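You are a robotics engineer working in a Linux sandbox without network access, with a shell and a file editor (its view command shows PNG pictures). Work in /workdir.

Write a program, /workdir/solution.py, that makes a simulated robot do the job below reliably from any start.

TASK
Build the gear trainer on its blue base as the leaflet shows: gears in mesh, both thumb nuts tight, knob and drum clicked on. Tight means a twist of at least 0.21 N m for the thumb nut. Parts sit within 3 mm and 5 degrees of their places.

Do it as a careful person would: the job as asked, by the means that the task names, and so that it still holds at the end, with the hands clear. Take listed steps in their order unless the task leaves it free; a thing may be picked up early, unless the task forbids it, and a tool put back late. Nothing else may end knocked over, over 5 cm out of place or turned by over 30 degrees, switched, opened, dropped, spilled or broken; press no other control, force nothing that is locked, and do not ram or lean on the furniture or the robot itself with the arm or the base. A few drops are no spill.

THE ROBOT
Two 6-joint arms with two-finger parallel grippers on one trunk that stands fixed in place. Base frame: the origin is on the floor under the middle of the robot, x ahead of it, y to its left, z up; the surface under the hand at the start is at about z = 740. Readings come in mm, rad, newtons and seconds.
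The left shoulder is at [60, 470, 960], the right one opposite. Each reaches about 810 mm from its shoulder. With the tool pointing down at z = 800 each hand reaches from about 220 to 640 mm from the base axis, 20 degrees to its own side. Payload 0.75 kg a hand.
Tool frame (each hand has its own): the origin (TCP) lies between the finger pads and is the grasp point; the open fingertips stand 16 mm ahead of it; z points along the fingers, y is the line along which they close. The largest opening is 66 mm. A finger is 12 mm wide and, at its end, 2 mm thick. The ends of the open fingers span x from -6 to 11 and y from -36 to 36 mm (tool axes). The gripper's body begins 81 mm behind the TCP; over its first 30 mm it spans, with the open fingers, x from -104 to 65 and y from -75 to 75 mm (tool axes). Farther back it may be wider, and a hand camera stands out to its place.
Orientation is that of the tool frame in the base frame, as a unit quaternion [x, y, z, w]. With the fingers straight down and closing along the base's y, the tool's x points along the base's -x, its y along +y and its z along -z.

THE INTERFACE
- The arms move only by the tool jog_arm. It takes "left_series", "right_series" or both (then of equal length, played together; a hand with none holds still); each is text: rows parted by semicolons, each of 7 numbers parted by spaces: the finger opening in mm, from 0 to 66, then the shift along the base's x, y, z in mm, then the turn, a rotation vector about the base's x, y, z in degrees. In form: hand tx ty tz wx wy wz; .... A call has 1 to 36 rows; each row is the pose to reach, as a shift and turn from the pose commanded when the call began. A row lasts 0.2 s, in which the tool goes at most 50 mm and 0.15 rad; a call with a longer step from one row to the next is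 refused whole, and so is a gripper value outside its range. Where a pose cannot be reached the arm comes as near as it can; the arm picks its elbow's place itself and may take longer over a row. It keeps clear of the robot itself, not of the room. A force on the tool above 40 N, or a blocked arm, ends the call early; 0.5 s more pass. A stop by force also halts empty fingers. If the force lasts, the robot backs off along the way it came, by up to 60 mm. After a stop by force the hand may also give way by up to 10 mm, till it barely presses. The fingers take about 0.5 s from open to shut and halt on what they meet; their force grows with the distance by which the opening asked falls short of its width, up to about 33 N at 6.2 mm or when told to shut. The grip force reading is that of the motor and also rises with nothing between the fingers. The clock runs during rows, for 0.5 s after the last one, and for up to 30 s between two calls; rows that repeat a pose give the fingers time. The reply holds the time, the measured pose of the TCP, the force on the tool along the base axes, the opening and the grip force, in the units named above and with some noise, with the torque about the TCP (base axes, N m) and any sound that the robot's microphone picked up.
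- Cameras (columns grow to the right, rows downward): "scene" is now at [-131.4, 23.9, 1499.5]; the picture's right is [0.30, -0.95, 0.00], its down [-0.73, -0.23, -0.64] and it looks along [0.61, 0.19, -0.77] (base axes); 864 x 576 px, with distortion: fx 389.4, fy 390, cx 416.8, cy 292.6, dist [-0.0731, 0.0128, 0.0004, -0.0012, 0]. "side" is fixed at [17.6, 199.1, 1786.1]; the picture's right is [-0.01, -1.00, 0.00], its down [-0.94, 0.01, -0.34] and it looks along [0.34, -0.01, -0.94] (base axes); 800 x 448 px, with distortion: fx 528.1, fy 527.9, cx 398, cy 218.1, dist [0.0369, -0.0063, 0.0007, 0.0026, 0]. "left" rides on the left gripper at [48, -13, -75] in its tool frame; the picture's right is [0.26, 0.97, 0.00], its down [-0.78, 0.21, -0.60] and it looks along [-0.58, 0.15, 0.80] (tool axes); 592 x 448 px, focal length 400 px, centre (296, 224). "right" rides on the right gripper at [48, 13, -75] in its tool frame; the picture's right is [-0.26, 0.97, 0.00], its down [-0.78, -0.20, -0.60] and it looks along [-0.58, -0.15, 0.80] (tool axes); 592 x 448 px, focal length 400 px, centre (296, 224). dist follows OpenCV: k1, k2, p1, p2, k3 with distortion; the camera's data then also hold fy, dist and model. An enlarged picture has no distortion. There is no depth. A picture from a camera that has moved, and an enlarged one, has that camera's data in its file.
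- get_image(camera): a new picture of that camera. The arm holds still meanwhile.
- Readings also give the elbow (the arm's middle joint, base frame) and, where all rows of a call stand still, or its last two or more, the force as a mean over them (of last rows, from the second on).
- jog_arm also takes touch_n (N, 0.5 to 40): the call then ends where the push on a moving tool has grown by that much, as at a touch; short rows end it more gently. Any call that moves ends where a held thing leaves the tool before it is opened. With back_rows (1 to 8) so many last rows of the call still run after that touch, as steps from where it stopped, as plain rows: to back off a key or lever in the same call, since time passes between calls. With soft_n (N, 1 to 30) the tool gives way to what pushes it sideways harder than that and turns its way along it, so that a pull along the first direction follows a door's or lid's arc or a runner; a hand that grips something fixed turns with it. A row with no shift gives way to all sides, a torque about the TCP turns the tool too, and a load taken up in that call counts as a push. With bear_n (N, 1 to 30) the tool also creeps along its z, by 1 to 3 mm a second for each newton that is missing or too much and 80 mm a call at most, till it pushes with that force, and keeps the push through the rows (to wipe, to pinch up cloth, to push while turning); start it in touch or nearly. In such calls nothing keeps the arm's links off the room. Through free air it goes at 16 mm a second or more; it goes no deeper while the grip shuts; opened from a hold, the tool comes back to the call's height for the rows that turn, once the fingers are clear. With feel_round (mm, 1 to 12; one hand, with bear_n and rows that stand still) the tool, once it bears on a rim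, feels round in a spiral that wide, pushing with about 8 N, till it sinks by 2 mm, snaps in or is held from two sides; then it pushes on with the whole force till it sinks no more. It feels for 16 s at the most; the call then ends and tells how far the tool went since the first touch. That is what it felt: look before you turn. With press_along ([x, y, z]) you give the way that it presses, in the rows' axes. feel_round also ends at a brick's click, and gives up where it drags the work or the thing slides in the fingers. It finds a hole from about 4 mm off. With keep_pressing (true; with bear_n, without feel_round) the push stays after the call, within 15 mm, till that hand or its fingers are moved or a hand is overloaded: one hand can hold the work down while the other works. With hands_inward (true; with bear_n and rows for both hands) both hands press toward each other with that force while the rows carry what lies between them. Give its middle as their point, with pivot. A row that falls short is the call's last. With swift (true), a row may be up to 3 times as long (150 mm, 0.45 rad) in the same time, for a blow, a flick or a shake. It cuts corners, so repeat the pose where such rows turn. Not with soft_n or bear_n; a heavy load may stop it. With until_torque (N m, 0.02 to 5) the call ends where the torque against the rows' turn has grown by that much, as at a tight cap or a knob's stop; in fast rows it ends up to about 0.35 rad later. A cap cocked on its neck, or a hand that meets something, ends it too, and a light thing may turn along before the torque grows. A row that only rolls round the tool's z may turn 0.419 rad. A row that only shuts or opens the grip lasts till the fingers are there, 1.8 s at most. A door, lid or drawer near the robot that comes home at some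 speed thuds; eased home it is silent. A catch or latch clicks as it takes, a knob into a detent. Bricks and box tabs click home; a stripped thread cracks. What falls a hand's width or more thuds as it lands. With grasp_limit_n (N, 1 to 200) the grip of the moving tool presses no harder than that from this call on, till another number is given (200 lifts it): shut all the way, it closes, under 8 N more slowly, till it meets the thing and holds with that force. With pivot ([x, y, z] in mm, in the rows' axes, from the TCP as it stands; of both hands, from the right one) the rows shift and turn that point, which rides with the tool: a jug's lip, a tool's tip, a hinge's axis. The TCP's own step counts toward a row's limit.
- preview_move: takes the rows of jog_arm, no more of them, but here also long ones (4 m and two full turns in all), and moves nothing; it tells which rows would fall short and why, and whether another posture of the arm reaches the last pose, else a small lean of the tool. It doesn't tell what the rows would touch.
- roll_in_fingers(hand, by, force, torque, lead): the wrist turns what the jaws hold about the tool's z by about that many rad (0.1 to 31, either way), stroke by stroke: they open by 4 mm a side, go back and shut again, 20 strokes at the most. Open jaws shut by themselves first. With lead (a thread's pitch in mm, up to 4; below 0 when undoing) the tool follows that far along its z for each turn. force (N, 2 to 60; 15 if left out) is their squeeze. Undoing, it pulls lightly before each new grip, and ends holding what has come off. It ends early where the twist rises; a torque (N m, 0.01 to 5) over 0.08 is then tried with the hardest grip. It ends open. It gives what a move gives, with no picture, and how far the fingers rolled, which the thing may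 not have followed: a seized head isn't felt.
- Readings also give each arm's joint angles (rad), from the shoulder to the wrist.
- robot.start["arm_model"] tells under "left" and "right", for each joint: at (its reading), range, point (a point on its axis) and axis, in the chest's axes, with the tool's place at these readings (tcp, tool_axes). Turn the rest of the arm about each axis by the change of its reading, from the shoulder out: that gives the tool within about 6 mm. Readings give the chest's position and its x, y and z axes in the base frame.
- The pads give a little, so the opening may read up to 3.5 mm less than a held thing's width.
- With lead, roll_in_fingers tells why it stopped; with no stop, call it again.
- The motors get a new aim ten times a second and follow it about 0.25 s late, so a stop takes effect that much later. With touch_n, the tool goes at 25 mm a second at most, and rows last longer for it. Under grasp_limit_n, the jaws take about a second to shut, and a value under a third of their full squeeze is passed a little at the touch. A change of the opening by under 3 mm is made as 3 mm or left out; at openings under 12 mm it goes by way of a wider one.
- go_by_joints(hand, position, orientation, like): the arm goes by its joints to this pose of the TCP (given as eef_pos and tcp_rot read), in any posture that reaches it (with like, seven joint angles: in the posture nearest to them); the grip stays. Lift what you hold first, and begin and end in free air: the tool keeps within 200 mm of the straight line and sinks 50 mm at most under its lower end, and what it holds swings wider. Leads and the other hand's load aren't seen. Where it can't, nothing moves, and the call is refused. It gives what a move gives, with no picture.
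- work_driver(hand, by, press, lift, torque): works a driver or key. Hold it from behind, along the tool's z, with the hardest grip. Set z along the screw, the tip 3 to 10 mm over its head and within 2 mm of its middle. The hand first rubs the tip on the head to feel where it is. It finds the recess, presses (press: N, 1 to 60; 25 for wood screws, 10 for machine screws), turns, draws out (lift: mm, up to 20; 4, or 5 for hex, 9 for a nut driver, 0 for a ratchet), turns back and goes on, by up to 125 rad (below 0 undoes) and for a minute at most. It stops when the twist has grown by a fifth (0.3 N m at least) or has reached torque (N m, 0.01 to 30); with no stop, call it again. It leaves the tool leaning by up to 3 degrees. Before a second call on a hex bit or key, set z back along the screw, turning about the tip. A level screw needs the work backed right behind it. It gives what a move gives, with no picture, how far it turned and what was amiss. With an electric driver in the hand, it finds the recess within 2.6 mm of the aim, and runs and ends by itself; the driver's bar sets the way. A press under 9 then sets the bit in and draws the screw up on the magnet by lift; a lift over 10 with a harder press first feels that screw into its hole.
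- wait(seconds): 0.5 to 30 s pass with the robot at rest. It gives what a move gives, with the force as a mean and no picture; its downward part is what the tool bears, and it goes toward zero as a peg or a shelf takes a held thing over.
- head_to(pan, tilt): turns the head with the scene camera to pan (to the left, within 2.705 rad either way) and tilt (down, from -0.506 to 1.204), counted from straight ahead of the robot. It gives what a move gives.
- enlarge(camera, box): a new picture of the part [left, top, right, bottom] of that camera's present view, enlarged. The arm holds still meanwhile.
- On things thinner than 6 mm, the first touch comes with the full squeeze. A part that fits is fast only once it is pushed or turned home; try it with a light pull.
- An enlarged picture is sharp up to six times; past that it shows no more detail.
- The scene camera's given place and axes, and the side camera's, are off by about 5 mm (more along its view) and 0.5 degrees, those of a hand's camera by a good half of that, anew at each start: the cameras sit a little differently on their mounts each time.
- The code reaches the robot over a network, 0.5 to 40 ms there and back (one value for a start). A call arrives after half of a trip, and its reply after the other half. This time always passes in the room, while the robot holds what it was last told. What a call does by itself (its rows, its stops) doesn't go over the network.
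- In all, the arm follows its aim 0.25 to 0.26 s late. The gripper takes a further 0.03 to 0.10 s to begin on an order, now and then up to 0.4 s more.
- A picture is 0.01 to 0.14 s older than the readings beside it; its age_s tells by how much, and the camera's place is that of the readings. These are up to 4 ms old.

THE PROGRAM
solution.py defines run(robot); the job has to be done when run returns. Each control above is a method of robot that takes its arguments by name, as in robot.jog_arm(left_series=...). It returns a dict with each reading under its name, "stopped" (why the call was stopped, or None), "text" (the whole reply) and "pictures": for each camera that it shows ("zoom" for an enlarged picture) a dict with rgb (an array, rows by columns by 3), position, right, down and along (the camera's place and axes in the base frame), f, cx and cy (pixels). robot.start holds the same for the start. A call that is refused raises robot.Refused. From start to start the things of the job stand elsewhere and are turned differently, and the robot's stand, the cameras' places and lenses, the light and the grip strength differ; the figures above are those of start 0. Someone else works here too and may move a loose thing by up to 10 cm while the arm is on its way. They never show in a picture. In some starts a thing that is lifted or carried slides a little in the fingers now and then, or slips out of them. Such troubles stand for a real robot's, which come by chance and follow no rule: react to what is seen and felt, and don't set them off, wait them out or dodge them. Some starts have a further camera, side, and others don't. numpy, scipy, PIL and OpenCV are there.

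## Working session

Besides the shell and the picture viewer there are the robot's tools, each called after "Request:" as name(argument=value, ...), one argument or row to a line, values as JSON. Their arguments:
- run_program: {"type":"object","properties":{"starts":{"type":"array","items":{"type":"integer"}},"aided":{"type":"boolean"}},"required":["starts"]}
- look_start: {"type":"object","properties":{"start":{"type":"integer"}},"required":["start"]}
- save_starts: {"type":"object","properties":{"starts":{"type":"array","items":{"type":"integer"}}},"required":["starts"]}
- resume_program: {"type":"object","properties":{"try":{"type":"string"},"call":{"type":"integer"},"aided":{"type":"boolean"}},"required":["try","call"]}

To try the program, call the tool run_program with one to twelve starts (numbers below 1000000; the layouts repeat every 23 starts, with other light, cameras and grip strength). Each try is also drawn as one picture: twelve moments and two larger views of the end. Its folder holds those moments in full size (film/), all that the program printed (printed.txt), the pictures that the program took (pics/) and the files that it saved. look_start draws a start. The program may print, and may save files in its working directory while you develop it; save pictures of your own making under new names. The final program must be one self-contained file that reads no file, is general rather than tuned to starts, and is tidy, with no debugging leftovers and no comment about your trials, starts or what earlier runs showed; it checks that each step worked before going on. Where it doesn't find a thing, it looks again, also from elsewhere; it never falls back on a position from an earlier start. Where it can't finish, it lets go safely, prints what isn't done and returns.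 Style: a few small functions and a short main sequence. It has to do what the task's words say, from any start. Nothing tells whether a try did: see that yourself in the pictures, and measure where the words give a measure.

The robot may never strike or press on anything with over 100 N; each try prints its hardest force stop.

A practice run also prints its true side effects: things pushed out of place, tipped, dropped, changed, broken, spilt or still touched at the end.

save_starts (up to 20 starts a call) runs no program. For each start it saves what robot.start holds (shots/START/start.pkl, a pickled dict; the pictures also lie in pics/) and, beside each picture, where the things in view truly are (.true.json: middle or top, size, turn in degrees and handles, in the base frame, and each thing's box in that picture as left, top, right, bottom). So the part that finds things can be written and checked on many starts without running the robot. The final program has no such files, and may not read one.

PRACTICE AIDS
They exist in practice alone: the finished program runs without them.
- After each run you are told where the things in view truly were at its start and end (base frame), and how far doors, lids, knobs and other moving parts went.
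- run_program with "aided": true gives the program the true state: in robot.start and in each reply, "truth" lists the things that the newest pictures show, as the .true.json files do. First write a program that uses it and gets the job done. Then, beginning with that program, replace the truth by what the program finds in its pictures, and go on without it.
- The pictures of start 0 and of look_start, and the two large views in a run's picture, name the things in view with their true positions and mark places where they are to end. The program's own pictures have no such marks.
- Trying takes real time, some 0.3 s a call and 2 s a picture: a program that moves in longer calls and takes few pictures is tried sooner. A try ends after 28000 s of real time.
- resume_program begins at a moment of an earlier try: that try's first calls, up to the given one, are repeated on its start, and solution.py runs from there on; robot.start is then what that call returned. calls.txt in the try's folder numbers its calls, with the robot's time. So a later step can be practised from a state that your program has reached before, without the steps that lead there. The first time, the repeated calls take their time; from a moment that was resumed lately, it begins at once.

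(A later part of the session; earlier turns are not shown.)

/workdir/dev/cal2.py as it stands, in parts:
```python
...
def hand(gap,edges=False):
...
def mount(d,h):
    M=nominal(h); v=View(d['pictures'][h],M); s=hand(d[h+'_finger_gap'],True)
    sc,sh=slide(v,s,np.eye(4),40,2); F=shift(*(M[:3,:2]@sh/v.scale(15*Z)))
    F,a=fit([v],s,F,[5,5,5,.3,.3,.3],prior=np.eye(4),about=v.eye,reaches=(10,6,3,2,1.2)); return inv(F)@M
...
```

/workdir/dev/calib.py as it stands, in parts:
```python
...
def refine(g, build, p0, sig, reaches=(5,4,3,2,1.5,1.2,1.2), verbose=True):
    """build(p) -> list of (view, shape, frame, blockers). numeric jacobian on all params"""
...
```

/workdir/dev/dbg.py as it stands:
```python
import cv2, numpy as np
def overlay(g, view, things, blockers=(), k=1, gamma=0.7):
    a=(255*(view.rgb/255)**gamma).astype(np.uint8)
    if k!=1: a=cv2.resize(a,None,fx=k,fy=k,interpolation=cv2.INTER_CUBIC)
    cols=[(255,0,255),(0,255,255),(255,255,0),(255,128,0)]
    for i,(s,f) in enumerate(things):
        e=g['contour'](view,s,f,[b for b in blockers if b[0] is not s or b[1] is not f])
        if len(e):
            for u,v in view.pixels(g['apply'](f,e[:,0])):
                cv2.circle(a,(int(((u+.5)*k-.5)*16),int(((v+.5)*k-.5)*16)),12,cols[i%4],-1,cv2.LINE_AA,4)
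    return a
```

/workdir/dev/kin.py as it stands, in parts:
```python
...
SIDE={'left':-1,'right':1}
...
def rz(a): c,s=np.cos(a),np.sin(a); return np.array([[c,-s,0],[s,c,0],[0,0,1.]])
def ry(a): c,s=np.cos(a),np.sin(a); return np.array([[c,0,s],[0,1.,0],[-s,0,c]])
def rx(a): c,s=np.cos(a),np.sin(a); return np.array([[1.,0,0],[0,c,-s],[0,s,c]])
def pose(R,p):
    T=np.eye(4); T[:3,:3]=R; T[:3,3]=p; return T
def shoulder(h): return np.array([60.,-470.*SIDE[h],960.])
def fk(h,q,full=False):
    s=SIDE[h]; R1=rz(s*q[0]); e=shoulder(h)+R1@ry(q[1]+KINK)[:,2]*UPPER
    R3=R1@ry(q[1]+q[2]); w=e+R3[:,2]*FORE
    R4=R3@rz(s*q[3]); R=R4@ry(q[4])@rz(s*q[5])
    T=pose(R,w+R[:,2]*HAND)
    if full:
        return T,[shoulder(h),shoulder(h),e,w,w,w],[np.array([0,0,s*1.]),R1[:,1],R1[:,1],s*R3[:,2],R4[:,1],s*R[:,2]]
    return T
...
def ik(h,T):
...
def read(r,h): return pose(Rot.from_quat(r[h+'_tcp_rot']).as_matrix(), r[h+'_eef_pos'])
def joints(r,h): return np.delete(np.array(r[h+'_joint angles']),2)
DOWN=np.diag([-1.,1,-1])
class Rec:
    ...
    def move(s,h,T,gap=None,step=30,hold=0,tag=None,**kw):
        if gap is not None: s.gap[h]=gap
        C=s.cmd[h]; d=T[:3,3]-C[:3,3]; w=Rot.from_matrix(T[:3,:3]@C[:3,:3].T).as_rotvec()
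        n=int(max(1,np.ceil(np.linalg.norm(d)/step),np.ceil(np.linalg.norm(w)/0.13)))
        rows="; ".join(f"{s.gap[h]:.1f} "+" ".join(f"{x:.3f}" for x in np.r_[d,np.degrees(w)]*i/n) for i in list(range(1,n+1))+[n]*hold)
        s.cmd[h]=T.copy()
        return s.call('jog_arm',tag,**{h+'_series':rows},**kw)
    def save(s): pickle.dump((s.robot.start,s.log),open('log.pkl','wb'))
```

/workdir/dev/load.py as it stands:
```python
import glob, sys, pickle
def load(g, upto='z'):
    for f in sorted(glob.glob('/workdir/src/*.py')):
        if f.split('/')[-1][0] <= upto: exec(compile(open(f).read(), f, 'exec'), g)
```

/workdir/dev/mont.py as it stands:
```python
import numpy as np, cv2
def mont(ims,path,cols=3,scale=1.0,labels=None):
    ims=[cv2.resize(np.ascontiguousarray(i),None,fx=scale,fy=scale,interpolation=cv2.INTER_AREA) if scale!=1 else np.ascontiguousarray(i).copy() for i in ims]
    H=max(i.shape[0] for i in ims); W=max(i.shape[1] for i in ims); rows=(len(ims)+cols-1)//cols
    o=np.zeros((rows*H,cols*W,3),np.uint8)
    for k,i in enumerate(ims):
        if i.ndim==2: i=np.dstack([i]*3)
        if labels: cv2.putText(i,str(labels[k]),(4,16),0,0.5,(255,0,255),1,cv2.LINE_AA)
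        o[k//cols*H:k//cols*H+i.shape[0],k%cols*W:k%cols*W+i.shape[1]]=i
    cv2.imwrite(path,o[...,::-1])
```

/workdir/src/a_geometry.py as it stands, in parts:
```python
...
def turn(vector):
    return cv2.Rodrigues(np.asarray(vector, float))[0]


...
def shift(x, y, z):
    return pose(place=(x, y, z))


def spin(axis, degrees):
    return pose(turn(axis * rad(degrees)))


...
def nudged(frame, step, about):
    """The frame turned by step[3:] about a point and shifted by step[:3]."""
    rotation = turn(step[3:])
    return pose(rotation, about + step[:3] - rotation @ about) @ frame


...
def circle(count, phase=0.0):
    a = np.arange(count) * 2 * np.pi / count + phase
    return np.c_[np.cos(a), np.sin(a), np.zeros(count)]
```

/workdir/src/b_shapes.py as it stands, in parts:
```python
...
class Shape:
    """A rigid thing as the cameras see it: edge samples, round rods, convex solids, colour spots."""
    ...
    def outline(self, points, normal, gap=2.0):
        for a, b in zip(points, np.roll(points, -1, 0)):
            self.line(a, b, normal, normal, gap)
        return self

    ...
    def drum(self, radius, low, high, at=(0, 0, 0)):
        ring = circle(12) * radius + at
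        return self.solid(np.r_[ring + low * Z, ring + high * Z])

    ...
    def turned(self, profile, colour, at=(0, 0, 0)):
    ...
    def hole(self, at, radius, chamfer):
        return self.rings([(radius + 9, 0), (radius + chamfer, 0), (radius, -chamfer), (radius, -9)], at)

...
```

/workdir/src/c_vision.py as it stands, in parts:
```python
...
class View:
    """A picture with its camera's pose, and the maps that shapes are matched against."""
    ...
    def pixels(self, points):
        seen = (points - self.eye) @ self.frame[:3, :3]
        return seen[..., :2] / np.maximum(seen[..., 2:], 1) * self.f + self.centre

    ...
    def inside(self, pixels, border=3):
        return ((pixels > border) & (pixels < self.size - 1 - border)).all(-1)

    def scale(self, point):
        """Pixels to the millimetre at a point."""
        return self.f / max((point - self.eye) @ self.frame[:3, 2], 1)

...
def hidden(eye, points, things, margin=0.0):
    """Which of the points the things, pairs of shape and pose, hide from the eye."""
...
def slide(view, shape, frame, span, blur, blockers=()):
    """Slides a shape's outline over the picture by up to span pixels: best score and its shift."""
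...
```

View /tmp/a.png

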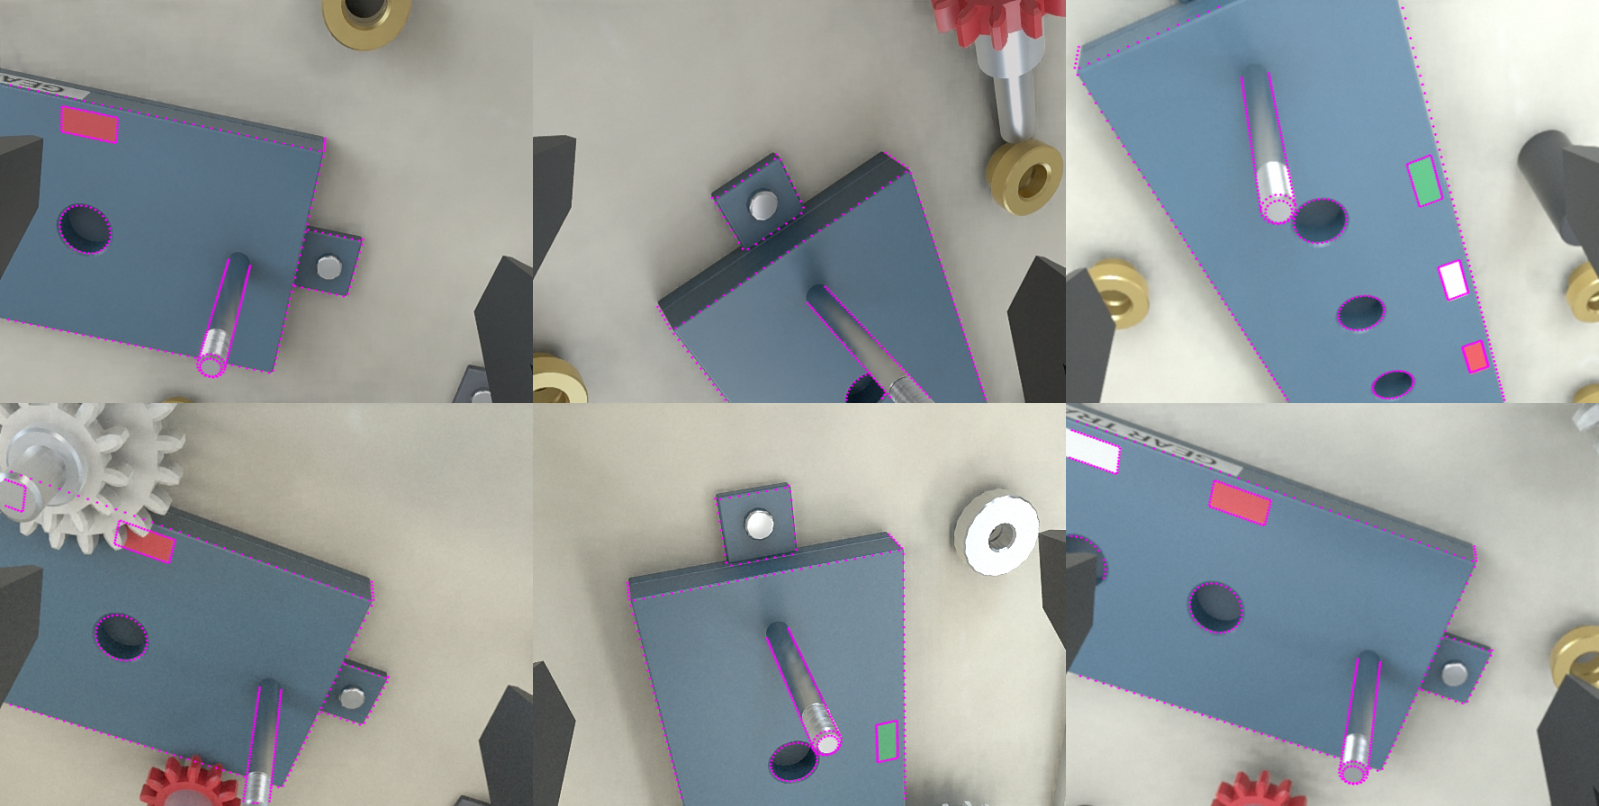

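```bash
cd /workdir
python3 - <<'EOF'
import sys; sys.path.insert(0,'/workdir/dev')
from kin import *
np.set_printoptions(linewidth=200,suppress=True,precision=0)
for run in ('009_start4','009_start7'):
  st,log=pickle.load(open(f'runs/{run}/log.pkl','rb'))
  for h in ('left','right')[:2 if run[-1]=='4' else 1]:
    prev=None
    for l in log:
        if l['name']=='jog_arm' and h+'_series' in l['kw']:
            qc=ik(h,l['cmd'][h]); q=ik(h,read(l['r'],h))
            if prev is not None: print(h[0],'q',np.round(q,2).tolist(),'move',(qc-prev)*1000,'lag',(qc-q)*1000)
            prev=qc
EOF
```

```text
l q [1.02, 0.89, 0.67, -0.0, 1.47, 0.89] move [ 1229.  1262. -1508.    -5.   126.  1099.] lag [  2.  20. -41.  -4.  22.   2.]
l q [1.02, 0.75, 1.07, 0.14, 0.95, 0.66] move [  -3. -174.  434.  132. -532. -228.] lag [  2. -17. -14.  -9.   8.   4.]
l q [0.92, 1.0, 0.43, -0.05, 1.69, -0.7] move [  -97.   216.  -528.  -199.   652. -1362.] lag [  5. -53. 104. -23. -77.   4.]
l q [0.95, 0.52, 1.54, -0.36, 0.65, -1.17] move [   31.  -454.  1035.  -349. -1013.  -421.] lag [  2. -28.  30. -58. -51.  55.]
l q [1.08, 0.84, 0.84, -0.25, 1.28, -0.43] move [ 131.  345. -739.  155.  673.  702.] lag [  9.   4.  -7. -21.  -9.  18.]
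l q [1.1, 0.79, 1.0, -0.18, 1.17, 0.4] move [ 18. -70. 169.  65. -93. 841.] lag [  8. -22.  -4. -18.   2.  23.]
l q [0.79, 0.53, 1.48, 0.13, 0.8, -1.18] move [ -309.  -269.   515.   308.  -427. -1587.] lag [  7. -30.  28. -19. -49.  15.]
l q [0.92, 0.49, 1.67, 0.5, 0.44, 0.55] move [ 130.  -21.  147.  377. -308. 1732.] lag [  3. -13. -10. -20.   2.  19.]
l q [1.01, 1.02, 0.51, -0.1, 1.47, -0.35] move [   98.   531. -1132.  -605.  1001.  -913.] lag [  9. -11.  21. -27. -26.  13.]
l q [0.76, 0.74, 1.09, 0.23, 1.2, -0.84] move [-254. -307.  586.  328. -273. -493.] lag [ 12. -36.  21. -21. -36.   9.]
l q [1.02, 0.81, 0.97, -0.28, 1.13, -0.97] move [ 252.   93. -115. -518.  -87. -106.] lag [  5. -11.  26. -32. -45.  31.]
l q [1.16, 1.09, 0.39, -0.27, 1.57, 0.38] move [ 147.  312. -658.   34.  505. 1329.] lag [  5.  24. -47. -11.  21.   8.]
l q [0.97, 0.84, 0.96, 0.2, 1.01, 0.61] move [-196. -296.  616.  478. -574.  222.] lag [  4. -24.  -4.  -1.   3.   3.]
l q [0.8, 0.81, 0.95, 0.08, 1.22, -1.3] move [ -167.   -46.    44.  -134.   152. -1903.] lag [  4. -46.  46. -17. -59.   6.]
l q [-0.22, -0.35, 2.12, 0.02, 1.39, -0.23] move [-1012. -1123.  1133.   -65.   198.  1087.] lag [ 12.  -7.  12. -18. -26.  22.]
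r q [0.36, 0.33, 1.7, 0.26, 1.14, -1.24] move [  576.   686.  -449.   247.  -234. -1022.] lag [  9.   6. -14. -18. -13.  17.]
r q [0.46, 0.27, 1.77, 0.2, 1.11, -0.58] move [ 99. -75.  92. -69. -35. 665.] lag [ 10. -16.   3. -19. -13.  15.]
r q [0.46, 0.37, 1.69, 0.16, 1.14, -0.73] move [  -8.  122. -104.  -33.   36. -156.] lag [  3.   9. -16. -16.  -7.   7.]
r q [0.41, 0.51, 1.48, 0.22, 1.36, -0.6] move [ -47.  139. -211.   66.  228.  125.] lag [  4.  11. -23. -12.   0.   9.]
r q [0.83, 0.34, 1.68, -0.22, 1.22, 0.49] move [ 423. -183.  208. -439. -133. 1099.] lag [  4.  -6. -10.  -6.  10.  13.]
r q [0.69, 0.54, 1.37, -0.21, 1.42, -0.8] move [ -139.   205.  -299.    -2.   184. -1295.] lag [  7.  -2.  -3. -17. -12.   8.]
r q [0.64, 0.31, 1.77, -0.08, 1.07, -0.3] move [ -52. -247.  399.  137. -352.  518.] lag [  6. -14.   2. -14. -10.  25.]
r q [0.61, 0.48, 1.35, 0.18, 1.38, 1.08] move [ -43.  198. -446.  282.  338. 1349.] lag [ -6.  14. -26.  12.  11.  -1.]
r q [0.41, 0.23, 1.91, 0.06, 0.87, -1.34] move [ -185.  -283.   601.  -142.  -552. -2399.] lag [  7. -20.  14. -17. -31.  16.]
r q [0.66, 0.4, 1.52, 0.04, 1.31, 0.1] move [ 252.  205. -425.  -13.  469. 1437.] lag [  7.  15. -24.  -8.   4.  11.]
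r q [0.79, 0.32, 1.77, -0.16, 0.91, 1.58] move [ 117. -109.  269. -182. -411. 1447.] lag [ -5. -15.  -2.  16.  -7. -15.]
r q [0.85, 0.25, 1.93, -0.34, 0.94, 0.88] move [  63.  -64.  158. -195.   43. -679.] lag [ 0. -8. -3. -2. -0. -0.]
r q [0.88, 0.3, 1.75, -0.26, 1.13, 0.88] move [  30.   69. -198.   89.  194.   -6.] lag [ -3.  14. -22.   4.   5.  -1.]
r q [0.75, 0.32, 1.72, 0.01, 0.97, 1.01] move [-141.   31.  -29.  270. -169.  127.] lag [ -6.  17. -22.   9.   4.  -4.]
r q [-0.22, -0.35, 2.14, 0.02, 1.37, -0.22] move [ -946.  -696.   434.   -16.   393. -1210.] lag [ 10.  -3.  -7. -15.  -6.  11.]
l q [0.81, 0.58, 1.23, -0.0, 1.21, 0.9] move [1021.  932. -906.   -7. -146. 1116.] lag [ 9.  3. -7. -3.  5. 11.]
l q [0.83, 0.48, 1.55, 0.15, 0.74, 0.63] move [  19. -119.  316.  156. -469. -275.] lag [  7. -24.  -3.  -4.   3.   2.]
l q [0.79, 0.8, 0.89, -0.04, 1.51, 0.12] move [ -43.  354. -672. -209.  767. -510.] lag [  4.  12. -22. -16.   9.   1.]
l q [0.7, 0.61, 1.2, -0.06, 1.32, -0.68] move [ -84. -234.  339.  -14. -214. -799.] lag [  6. -32.  13. -17. -18.   6.]
l q [0.74, 0.32, 1.87, -0.45, 0.51, -1.06] move [  35. -280.  682. -449. -819. -320.] lag [  5. -19.  17. -71. -30.  68.]
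l q [0.96, 0.84, 0.82, -0.16, 1.43, 0.69] move [  216.   552. -1096.   371.   957.  1691.] lag [  1.   7. -22.   2.  13.   8.]
l q [0.8, 0.97, 0.55, -0.05, 1.7, -0.21] move [-148.  108. -238.   86.  252. -910.] lag [  8.  -6.  10. -14. -10.  -1.]
l q [0.59, 0.97, 0.56, 0.13, 1.74, -0.87] move [-216.  -17.   57.  182.    6. -663.] lag [  9. -31.  56. -19. -43.  -6.]
l q [0.9, 0.56, 1.37, -0.27, 1.05, -0.36] move [ 314. -418.  781. -416. -665.  556.] lag [  9. -34.  22. -34. -17.  38.]
l q [0.91, 0.53, 1.47, -0.22, 0.98, 0.49] move [ 11. -18.  72.  71. -53. 822.] lag [  4. -20.  -2.  -9.   0.   9.]
l q [0.55, 0.33, 1.81, 0.16, 0.66, -1.23] move [ -367.  -200.   366.   368.  -354. -1715.] lag [  6. -23.  20. -22. -38.  21.]
l q [0.71, 0.31, 1.98, 0.66, 0.33, 0.38] move [ 156.  -12.  141.  519. -292. 1597.] lag [ -1. -13.  -3.  -2.   3.   1.]
l q [0.81, 0.94, 0.63, 0.04, 1.57, 0.58] move [  109.   644. -1349.  -626.  1250.   189.] lag [  3.   3. -10.  -6.   8.  -7.]
l q [0.88, 0.82, 0.88, -0.22, 1.56, -0.07] move [  70. -146.  254. -264.  -28. -635.] lag [  7. -26.   2. -17.  -4.   7.]
l q [-0.22, -0.35, 2.12, 0.01, 1.38, -0.22] move [-1092. -1148.  1254.   234.  -191.  -143.] lag [ 12.  -4.  13. -13. -17.  12.]
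```

```bash
cd /workdir && cat > solution.py <<'EOF'
import sys; sys.path.insert(0,'/workdir/dev')
from kin import *
def tool(h,p,yaw=0,lean=0,roll=0):
    d=np.array(p)-shoulder(h); az=np.arctan2(d[1],d[0])
    return pose(rz(az)@ry(-np.radians(lean))@rx(np.radians(roll))@rz(np.radians(yaw))@DOWN,p)
def run(robot):
    b=Rec(robot)
    for h in SIDE: b.cmd[h][:3,:3]=DOWN
    b.move('right',pose(DOWN,[300,-520,1000]))
    b.move('left',pose(DOWN,[300,520,1000]))
    for h in ('left','right'):
        s=SIDE[h]
        for r,lean in ((300,0),(420,0),(520,0),(570,0),(620,20),(690,40)):
            T=tool(h,[60+r*.6,-s*(470-r*.8),885],0,lean); b.move(h,T,hold=1); q0=ik(h,T)
            sg=np.array([1,1,-1,1,1,1]); amp=np.array([.012,.04,.035,.025,.025,.025])
            for k,a in enumerate((-1,0,1,0,-1,-.75,-.5,-.25,0,.25,.5)):
                b.move(h,fk(h,q0+sg*amp*a),step=8,tag=(h,r,k))
        b.move(h,pose(DOWN,[300,-520*SIDE[h],1000]))
    b.save()
EOF
```

```text
(no output)
```

Request:
run_program(
  starts=[2,3],
)

```text
start 2: the program ran to its end; ended at 153 s after 148 calls; force stops 0; side effects: none; picture: runs/010_start2/film.png
truly, at the start (base frame, mm): brass bush middle [416.0, 200.0, 748.0], turned -61.0 degrees; brass bush middle [257.0, 416.0, 748.0], turned 90.0 degrees; brass bush middle [484.0, 241.0, 748.0], turned 59.0 degrees; brass bush middle [286.0, 270.0, 748.0], turned 35.0 degrees; brass bush middle [540.0, 44.0, 748.0], turned 55.0 degrees; brass bush middle [358.0, -38.0, 748.0], turned -80.0 degrees; red gear shaft middle [683.0, 296.0, 782.0], turned -129.0 degrees; white gear shaft middle [585.0, 180.0, 776.0], turned 15.0 degrees; green gear shaft middle [491.0, 439.0, 782.0], turned -29.0 degrees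; bearing bridge middle [296.0, 116.0, 745.0], turned -64.0 degrees; spacer pillar middle [556.0, -68.0, 762.0], turned 38.0 degrees; spacer pillar middle [506.0, -55.0, 762.0], turned -77.0 degrees; thumb nut middle [300.0, -265.0, 747.0], turned 47.0 degrees; thumb nut middle [463.0, -103.0, 747.0], turned -4.0 degrees; hand knob middle [297.0, -104.0, 748.0], turned 37.0 degrees; output drum middle [450.0, -242.0, 748.0], turned 8.0 degrees
truly, at the end (base frame, mm): brass bush middle [416.0, 200.0, 748.0], turned -61.0 degrees; brass bush middle [257.0, 416.0, 748.0], turned 90.0 degrees; brass bush middle [484.0, 241.0, 748.0], turned 59.0 degrees; brass bush middle [286.0, 270.0, 748.0], turned 35.0 degrees; brass bush middle [540.0, 44.0, 748.0], turned 55.0 degrees; brass bush middle [358.0, -38.0, 748.0], turned -80.0 degrees; red gear shaft middle [683.0, 296.0, 782.0], turned -129.0 degrees; white gear shaft middle [585.0, 180.0, 776.0], turned 15.0 degrees; green gear shaft middle [491.0, 439.0, 782.0], turned -29.0 degrees; bearing bridge middle [296.0, 116.0, 745.0], turned -64.0 degrees; spacer pillar middle [556.0, -68.0, 762.0], turned 38.0 degrees; spacer pillar middle [506.0, -55.0, 762.0], turned -77.0 degrees; thumb nut middle [300.0, -265.0, 747.0], turned 47.0 degrees; thumb nut middle [463.0, -103.0, 747.0], turned -4.0 degrees; hand knob middle [297.0, -104.0, 748.0], turned 37.0 degrees; output drum middle [450.0, -242.0, 748.0], turned 8.0 degrees

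start 3: the program ran to its end; ended at 148 s after 148 calls; force stops 0; side effects: none; picture: runs/010_start3/film.png
truly, at the start (base frame, mm): brass bush middle [271.0, 302.0, 748.0], turned -65.0 degrees; brass bush middle [305.0, 433.0, 748.0], turned -118.0 degrees; brass bush middle [231.0, 50.0, 748.0], turned -100.0 degrees; brass bush middle [617.0, 256.0, 748.0], turned 46.0 degrees; brass bush middle [295.0, 360.0, 748.0], turned -35.0 degrees; brass bush middle [556.0, 186.0, 748.0], turned -20.0 degrees; red gear shaft middle [384.0, 244.0, 782.0], turned 178.0 degrees; white gear shaft middle [576.0, 112.0, 776.0], turned 106.0 degrees; green gear shaft middle [483.0, 442.0, 782.0], turned -164.0 degrees; bearing bridge middle [580.0, -72.0, 745.0], turned -87.0 degrees; spacer pillar middle [505.0, -327.0, 762.0], turned -176.0 degrees; spacer pillar middle [546.0, -223.0, 762.0], turned -84.0 degrees; thumb nut middle [336.0, -142.0, 747.0], turned 73.0 degrees; thumb nut middle [284.0, 147.0, 747.0], turned -143.0 degrees; hand knob middle [349.0, -265.0, 748.0], turned 22.0 degrees; output drum middle [463.0, -203.0, 748.0], turned -76.0 degrees
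truly, at the end (base frame, mm): brass bush middle [271.0, 302.0, 748.0], turned -65.0 degrees; brass bush middle [305.0, 433.0, 748.0], turned -118.0 degrees; brass bush middle [231.0, 50.0, 748.0], turned -100.0 degrees; brass bush middle [617.0, 256.0, 748.0], turned 46.0 degrees; brass bush middle [295.0, 360.0, 748.0], turned -35.0 degrees; brass bush middle [556.0, 186.0, 748.0], turned -20.0 degrees; red gear shaft middle [384.0, 244.0, 782.0], turned 178.0 degrees; white gear shaft middle [576.0, 112.0, 776.0], turned 106.0 degrees; green gear shaft middle [483.0, 442.0, 782.0], turned -164.0 degrees; bearing bridge middle [580.0, -72.0, 745.0], turned -87.0 degrees; spacer pillar middle [505.0, -327.0, 762.0], turned -176.0 degrees; spacer pillar middle [546.0, -223.0, 762.0], turned -84.0 degrees; thumb nut middle [336.0, -142.0, 747.0], turned 73.0 degrees; thumb nut middle [284.0, 147.0, 747.0], turned -143.0 degrees; hand knob middle [349.0, -265.0, 748.0], turned 22.0 degrees; output drum middle [463.0, -203.0, 748.0], turned -76.0 degrees
```

```bash
cd /workdir; python3 - <<'EOF'
import sys; sys.path.insert(0,'/workdir/dev')
from kin import *
np.set_printoptions(linewidth=200,suppress=True,precision=0)
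for run in ('010_start2','010_start3'):
  st,log=pickle.load(open(f'runs/{run}/log.pkl','rb')); G={}
  for l in log:
    if l['tag']:
        h,r,k=l['tag']; qc=ik(h,l['cmd'][h]); q=joints(l['r'],h); G.setdefault((h,r),[]).append((qc-q)*1000*[1,1,-1,1,1,1])
  for (h,r),v in G.items():
    v=np.array(v); print(h[0],r,'width',(v[1]+v[2]-v[3]-v[4])/2,'mid',(v[1]+v[2]+v[3]+v[4])/4,'slow',v[-2:].mean(0)-(v[3]+v[4])/2)
  print(np.array(G['left',570]).T); print(np.array(G['right',620]).T)
EOF
```

```text
l 300 width [ 5. 16. 14.  7.  8.  4.] mid [  4.   3.  -2.  -3. -22.  10.] slow [ 2. 17. 15. 10. 12. -4.]
l 420 width [ 5. 28. 16.  8. 11.  3.] mid [  2.  -7.  -2.  -4. -15.   6.] slow [ 4. 24. 15.  8. 11.  3.]
l 520 width [ 5. 32. 16.  6.  8.  4.] mid [  0. -13.   2.  -1. -12.   4.] slow [ 7. 31. 15.  5.  8.  6.]
l 570 width [ 5. 38. 21.  7. 10.  6.] mid [  2. -22. -10.  -2. -16.   6.] slow [ 4. 38. 24.  8. 14.  4.]
l 620 width [ 6. 39. 25.  2. 17.  5.] mid [  1. -17.   2.  -2. -10.   5.] slow [ 7. 35. 15.  2.  9.  5.]
l 690 width [ 6. 33. 12.  5.  9.  7.] mid [  1. -20.  -1.  -5. -16.   8.] slow [ 7. 36. 15.  6.  9.  7.]
r 300 width [ 3. 23. 21.  5. 11.  8.] mid [  5.   5.  -5.  -7. -27.  15.] slow [-1. 22. 16. 12.  6. -3.]
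r 420 width [ 4. 29. 23.  8. 13.  4.] mid [  3.  -5.  -6.  -5. -23.   9.] slow [ 2. 31. 25. 11. 13.  4.]
r 520 width [ 5. 31. 16.  5.  7.  7.] mid [  2. -12.  -4.  -4. -19.   7.] slow [ 5. 32. 19.  5.  9.  7.]
r 570 width [ 1. 36. 15.  6.  4. -0.] mid [  1. -21. -14.  -4. -22.   7.] slow [ 5. 28.  5.  5.  0.  5.]
r 620 width [ 5. 41. 29.  6. 13.  5.] mid [  0. -19. -10.  -5. -21.   9.] slow [ 6. 37. 21.  6. 10.  7.]
r 690 width [ 4. 30.  3.  7. -3.  4.] mid [  2. -20.  -8.  -8. -21.  12.] slow [ 5. 33.  5.  3. -1.  9.]
[[ -1.   4.   4.   0.  -1.   2.   5.   2.   2.   3.   4.]
 [-41.  -8.   2. -38. -45. -35. -23. -13.  -3.  -3.  -4.]
 [-14.  -9.  11. -21. -19.  -8.  -1.   8.  10.   1.   5.]
 [ -6.   0.   2.  -7.  -4.   2.  -3.   1.   5.   3.   3.]
 [-17. -19.  -2. -20. -21. -10.  -7.   2.  -1.  -9.  -5.]
 [ -1.  10.   8.   5.   1.   7.   8.   8.   3.   8.   5.]]
[[ -3.   2.   2.  -2.  -3.   2.   3.   4.   4.   3.   4.]
 [-39.  -0.   3. -39. -40. -30. -20. -10.  -2.  -1.  -3.]
 [-20.   3.   8. -17. -31. -14.  -7.   1.  -4.  -2.  -5.]
 [ -6.  -3.  -1. -10.  -6. -10.  -4.  -4.  -2.  -3.  -2.]
 [-27. -16. -12. -21. -34. -19. -23. -17. -17. -15. -21.]
 [  5.  10.  13.   5.   8.  18.  12.  10.  14.  16.  11.]]
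l 300 width [ 6. 22. 20.  8.  6.  9.] mid [  2.   0.   1.  -2. -17.   9.] slow [ 1. 23. 19. 11.  7. -1.]
l 420 width [ 6. 25. 17.  6.  4. 10.] mid [ -1.  -9.   2.   0. -10.   3.] slow [ 8. 24. 17.  6.  6.  8.]
l 520 width [ 3. 34. 19.  8.  5.  4.] mid [  1. -17.   2.  -2.  -9.   4.] slow [ 4. 35. 23.  6. 10.  6.]
l 570 width [ 3. 40. 29.  6. 14.  3.] mid [  0. -19.   3.  -2.  -8.   2.] slow [ 3. 40. 27.  7. 13.  7.]
l 620 width [ 1. 38. 24. 12. 10.  2.] mid [ -1. -20.   0.  -1. -10.   3.] slow [ 4. 38. 23. 11. 10.  6.]
l 690 width [ 4. 35. 18.  3.  4. -0.] mid [ -0. -21.   0.   3. -13.   2.] slow [ 5. 39. 21.  2.  9.  4.]
r 300 width [ 9. 18. 18.  2. 13. 12.] mid [  4.   9.  -8.  -7. -32.  11.] slow [ 8. 18. 17.  6. 14. 10.]
r 420 width [ 4. 33. 21. 10. 12.  4.] mid [  4.  -4.  -7.  -7. -21.   9.] slow [ 2. 30. 17.  9.  9.  2.]
r 520 width [ 2. 35. 20.  6. 10.  4.] mid [  4. -16. -13.  -8. -21.  10.] slow [ 2. 35. 21.  6. 11.  2.]
r 570 width [ 3. 35. 14. 10.  7.  1.] mid [  2. -22. -15.  -5. -20.   5.] slow [ 3. 35. 11.  6.  6.  1.]
r 620 width [ 6. 36. 14.  7.  9.  6.] mid [  2. -17.  -5.  -8. -16.   7.] slow [ 6. 36. 13.  7.  9.  8.]
r 690 width [ 5. 27.  5. -1.  6.  9.] mid [  3. -20.  -9. -14. -22.  18.] slow [ 3. 36. 17.  7. 11.  2.]
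[[ -1.   2.   0.  -2.  -1.   0.  -1.   2.   0.   1.   1.]
 [-32.   2.   0. -40. -38. -26. -16.  -6.  -3.   0.   3.]
 [ -0.  21.  14. -12. -11.  -1.   3.   1.  10.  15.  15.]
 [ -4.   0.   2.  -3.  -6.   0.   7.   4.   7.   1.   4.]
 [ -9.   1.  -2. -17. -12.  -4. -11. -11.  -5.  -2.  -1.]
 [  1.   5.   2.  -0.   1.   7.   4.  11.   5.   9.   5.]]
[[  0.   4.   5.  -2.  -1.   2.   1.   2.   4.   5.   4.]
 [-35.   3.   1. -32. -37. -27. -17.  -7.  -6.   4.  -0.]
 [-17.   4.   1.  -4. -20.  -9.   0.  -3. -10.  -2.   2.]
 [ -9.  -5.  -3.  -9. -13.  -5.  -1.  -4.  -2.  -4.  -4.]
 [-21. -10. -13. -14. -27. -17. -15. -17. -19. -11. -12.]
 [  6.  12.   8.   2.   6.  12.   7.  13.   9.  15.  10.]]
```

```bash
cd /workdir
cat > dev/cal3.py <<'EOF'
import sys; sys.path.insert(0,'/workdir/dev')
from cal2 import *
def bush(p):
    R,H,r,z,b,c,cb=p
    return Shape().turned([(b,5),(b,cb),(b+cb,0),(r-c,0),(r,c),(r,z),(R-c,z),(R,z+c),(R,H-c),(R-c,H),(b+cb,H),(b,H-cb),(b,H-5)],'brass')
def shaft(H,r,c,hr,h0,h1,hc): return Shape().turned([(0,0),(r-c,0),(r,c),(r,h0),(hr-hc,h0),(hr,h0+hc),(hr,h1-hc),(hr-hc,h1),(r,h1),(r,H-c),(r-c,H),(0,H)],'steel')
def gear(s,n,lo,hi,t):
    pitch=1.5*n; tooth=np.array([(t[0],-t[1]),(t[2],-t[1]),(t[3],-t[4]),(t[3],t[4]),(t[2],t[1]),(t[0],t[1])])+(pitch,0)
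    rim=np.concatenate([o*tooth[:,:1]+np.cross(Z,o)*tooth[:,1:] for o in circle(n,t[5] if len(t)>5 else 0)])
    for h,nn in ((lo,-Z),(hi,Z)): s.outline(rim+h*Z,nn,4.0)
    return s.drum(pitch+1,lo,hi)
def green(p): return gear(shaft(*p[:7]),20,p[7],p[8],p[9:])
def red(p): return gear(shaft(*p[:7]),12,p[7],p[8],p[9:])
def white(p): return gear(gear(shaft(*p[:7]),20,p[7],p[8],p[11:16]),12,p[9],p[10],p[11:])
def nut(p):
    R,H,r,z,b,c,cb=p; return bush(p)
def cap(p):
    R,H,z,r,c=p; return Shape().turned([(0,0),(R-c,0),(R,c),(R,z-c),(R-c,z),(r,z+c),(r,H-c),(r-c,H),(0,H)],'x')
def pillar(p):
    R,H,b,c,cb=p; return Shape().turned([(b,5),(b,cb),(b+cb,0),(R-c,0),(R,c),(R,H-c),(R-c,H),(b+cb,H),(b,H-cb),(b,H-5)],'black')
def bridge(p):
    L,W,H,r,c,sy,sr,sp=p; s=Shape().box((-W,-L,0),(W,L,H),3.0)
    for y,rr in ((-sy,sr),(-sp,r),(0,r),(sp,r),(sy,sr)): s.hole((0,y,H),rr,c)
    return s
sh=[85,6,1,9,16,52,.8]; tt=[-3.5,1.8,0,2.5,.8]
K={'brass bush':(bush,[13,17,8.8,9,6.2,.7,1],[0,1]),'green gear shaft':(green,sh+[34,44]+tt,[0]),'red gear shaft':(red,sh+[19,29]+tt,[0]),'white gear shaft':(white,[72]+sh[1:]+[19,29,34,44]+tt+[0],[0]),
 'thumb nut':(nut,[14,14,9,4,4,.7,1],[0,1]),'output drum':(cap,[16,17,13,15,.6],[0,1]),'hand knob':(cap,[21,17,13,20,.6],[0,1]),'spacer pillar':(pillar,[10,43,4.3,.6,1],[0,1]),'bearing bridge':(bridge,[120,18,10,9.2,1,104,4.3,48],[0,2])}
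import json
truth=json.load(open('shots/0/pics/000_scene.true.json'))['things']
views=[]
dq={'left':rad([-0.75,-0.59,-0.04,1.62,1.17,-0.55]),'right':np.zeros(6)}
for run in ('005','006','007','008'):
    st,log=pickle.load(open(f'runs/{run}_start0/log.pkl','rb')); M={h:mount(st,h) for h in HANDS}
    for l in log:
        if l['name']=='jog_arm': r=l['r']
        if l['name'] in('get_image','enlarge') and l['kw']['camera'] in HANDS and l['tag'][0]=='part':
            h=l['kw']['camera']; T=shift(-1,0,-2)@kin.fk(h,kin.joints(r,h)+dq[h]); views.append((run,View(list(l['r']['pictures'].values())[0],T@M[h]),[(hand(66),T)]))
ims=[]
for name,(mk,p0,fixed) in K.items():
    p0=np.array(p0,float); S=mk(p0); D=[]
    for t in truth:
        if t['name']!=name: continue
        F0=pose(turn(Z*rad(t['yaw']+90)) if 'bridge' in name else None,t['centre'][:2]+[740]); c=np.array(t['centre'])
        for run,v,bl in views:
            if 'white' in name and run=='005': continue
            if not v.inside(v.pixels(c),30) or v.scale(c)<2 or hidden(v.eye,c[None],bl)[0]: continue
            best=[]
            for ph in (range(0,30,3) if 'gear' in name else [0]):
                F=F0@spin(Z,ph); a,s_=slide(v,S,F,12*v.scale(c),2,bl); best.append((a,shift(*(v.frame[:3,:2]@s_/v.scale(c)))@F))
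            a,F=max(best,key=lambda b:b[0]); F,ag=fit([v],S,F,[5,5,5,1,1,10],bl,reaches=(8,6,4,3,2))
            if ag>0.2: D.append((v,F,bl,c,ag))
    n=len(p0)
    def build(p):
        s=mk(p[:n]); return [(v,s,nudged(F,p[n+6*i:n+6*i+6],c),bl) for i,(v,F,bl,c,ag) in enumerate(D)]
    sig=np.r_[[1.5]*n,np.tile([4,4,4,.015,.015,.05],len(D))]; sig[fixed]=.001
    if 'white' in name: sig[n-1]=.1
    print(name,len(D),[round(d[4],2) for d in D])
    p,sd=refine(globals(),build,np.r_[p0,np.zeros(6*len(D))],sig,(10,8,6,5,4,3,2,1.5,1.2)); print('  ',p[:n],'\n  ',sd[:n])
    it=build(p); order=np.argsort([-d[0].scale(d[3]) for d in D])
    for i in order[:2 if 'gear' in name else 1]:
        v=D[i][0]; a=overlay(globals(),v,[it[i][1:3]],it[i][3]); u=np.clip(v.pixels(D[i][3]).astype(int),(200,180),v.size-(200,180)); ims.append(a[u[1]-180:u[1]+180,u[0]-200:u[0]+200])
mont(ims,'/tmp/a.png',4)
EOF
time python3 dev/cal3.py
```

```text
brass bush 9 [np.float64(0.67), np.float64(0.69), np.float64(0.71), np.float64(0.62), np.float64(0.61), np.float64(0.72), np.float64(0.27), np.float64(0.69), np.float64(0.66)]
agree 0.64 n 1265
   [13.   17.    8.08 10.44  6.17 -0.07  0.06] 
   [0.   0.   0.18 0.17 0.07 0.08 0.07]
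green gear shaft 3 [np.float64(0.53), np.float64(0.5), np.float64(0.48)]
agree 0.75 n 580
   [85.    5.92  0.34 10.01 16.   50.47  0.01 34.   44.23 -3.98  2.42  0.05  2.4   0.88] 
   [0.   0.13 0.79 0.15 1.5  0.8  0.1  1.5  0.83 0.41 0.14 1.28 0.42 0.87]
red gear shaft 5 [np.float64(0.39), np.float64(0.47), np.float64(0.4), np.float64(0.51), np.float64(0.41)]
agree 0.71 n 944
   [85.    5.94  1.18  9.88 16.   50.17  0.   19.   29.46 -4.17  2.11  0.08  2.21  0.95] 
   [0.   0.08 0.09 0.12 1.5  0.44 0.08 1.5  0.72 0.28 0.12 1.33 0.26 0.75]
white gear shaft 4 [np.float64(0.41), np.float64(0.33), np.float64(0.42), np.float64(0.34)]
agree 0.56 n 1003
   [72.    5.97  1.22  9.   16.   50.46  0.14 19.   28.59 34.   43.37 -4.88  2.2   0.11  2.28  1.02  0.  ] 
   [0.   0.09 0.1  0.33 1.5  0.32 0.49 1.5  0.47 1.5  0.33 0.25 0.08 1.34 0.29 0.72 0.01]
thumb nut 1 [np.float64(0.3)]
agree 0.56 n 184
   [14.   14.    8.65  5.01  4.33  0.18  0.8 ] 
   [0.   0.   0.35 0.24 0.16 0.15 0.17]
output drum 2 [np.float64(0.51), np.float64(0.64)]
agree 0.64 n 342
   [16.   17.   12.74 15.82  0.66] 
   [0.   0.   0.26 0.2  0.14]
hand knob 1 [np.float64(0.44)]
agree 0.64 n 231
   [21.   17.   13.11 20.96  0.12] 
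   [0.   0.   0.74 0.19 0.2 ]
spacer pillar 6 [np.float64(0.54), np.float64(0.61), np.float64(0.61), np.float64(0.44), np.float64(0.6), np.float64(0.7)]
agree 0.6 n 734
   [10.   43.    4.24  0.26  0.16] 
   [0.   0.   0.13 0.14 0.16]
bearing bridge 1 [np.float64(0.68)]
agree 0.87 n 328
   [120.    18.03  10.     9.26   0.04 103.88   4.37  47.84] 
   [0.   0.27 0.   0.15 0.13 1.18 0.28 0.57]
real	0m18.165s
user	0m21.790s
sys	0m0.340s
```

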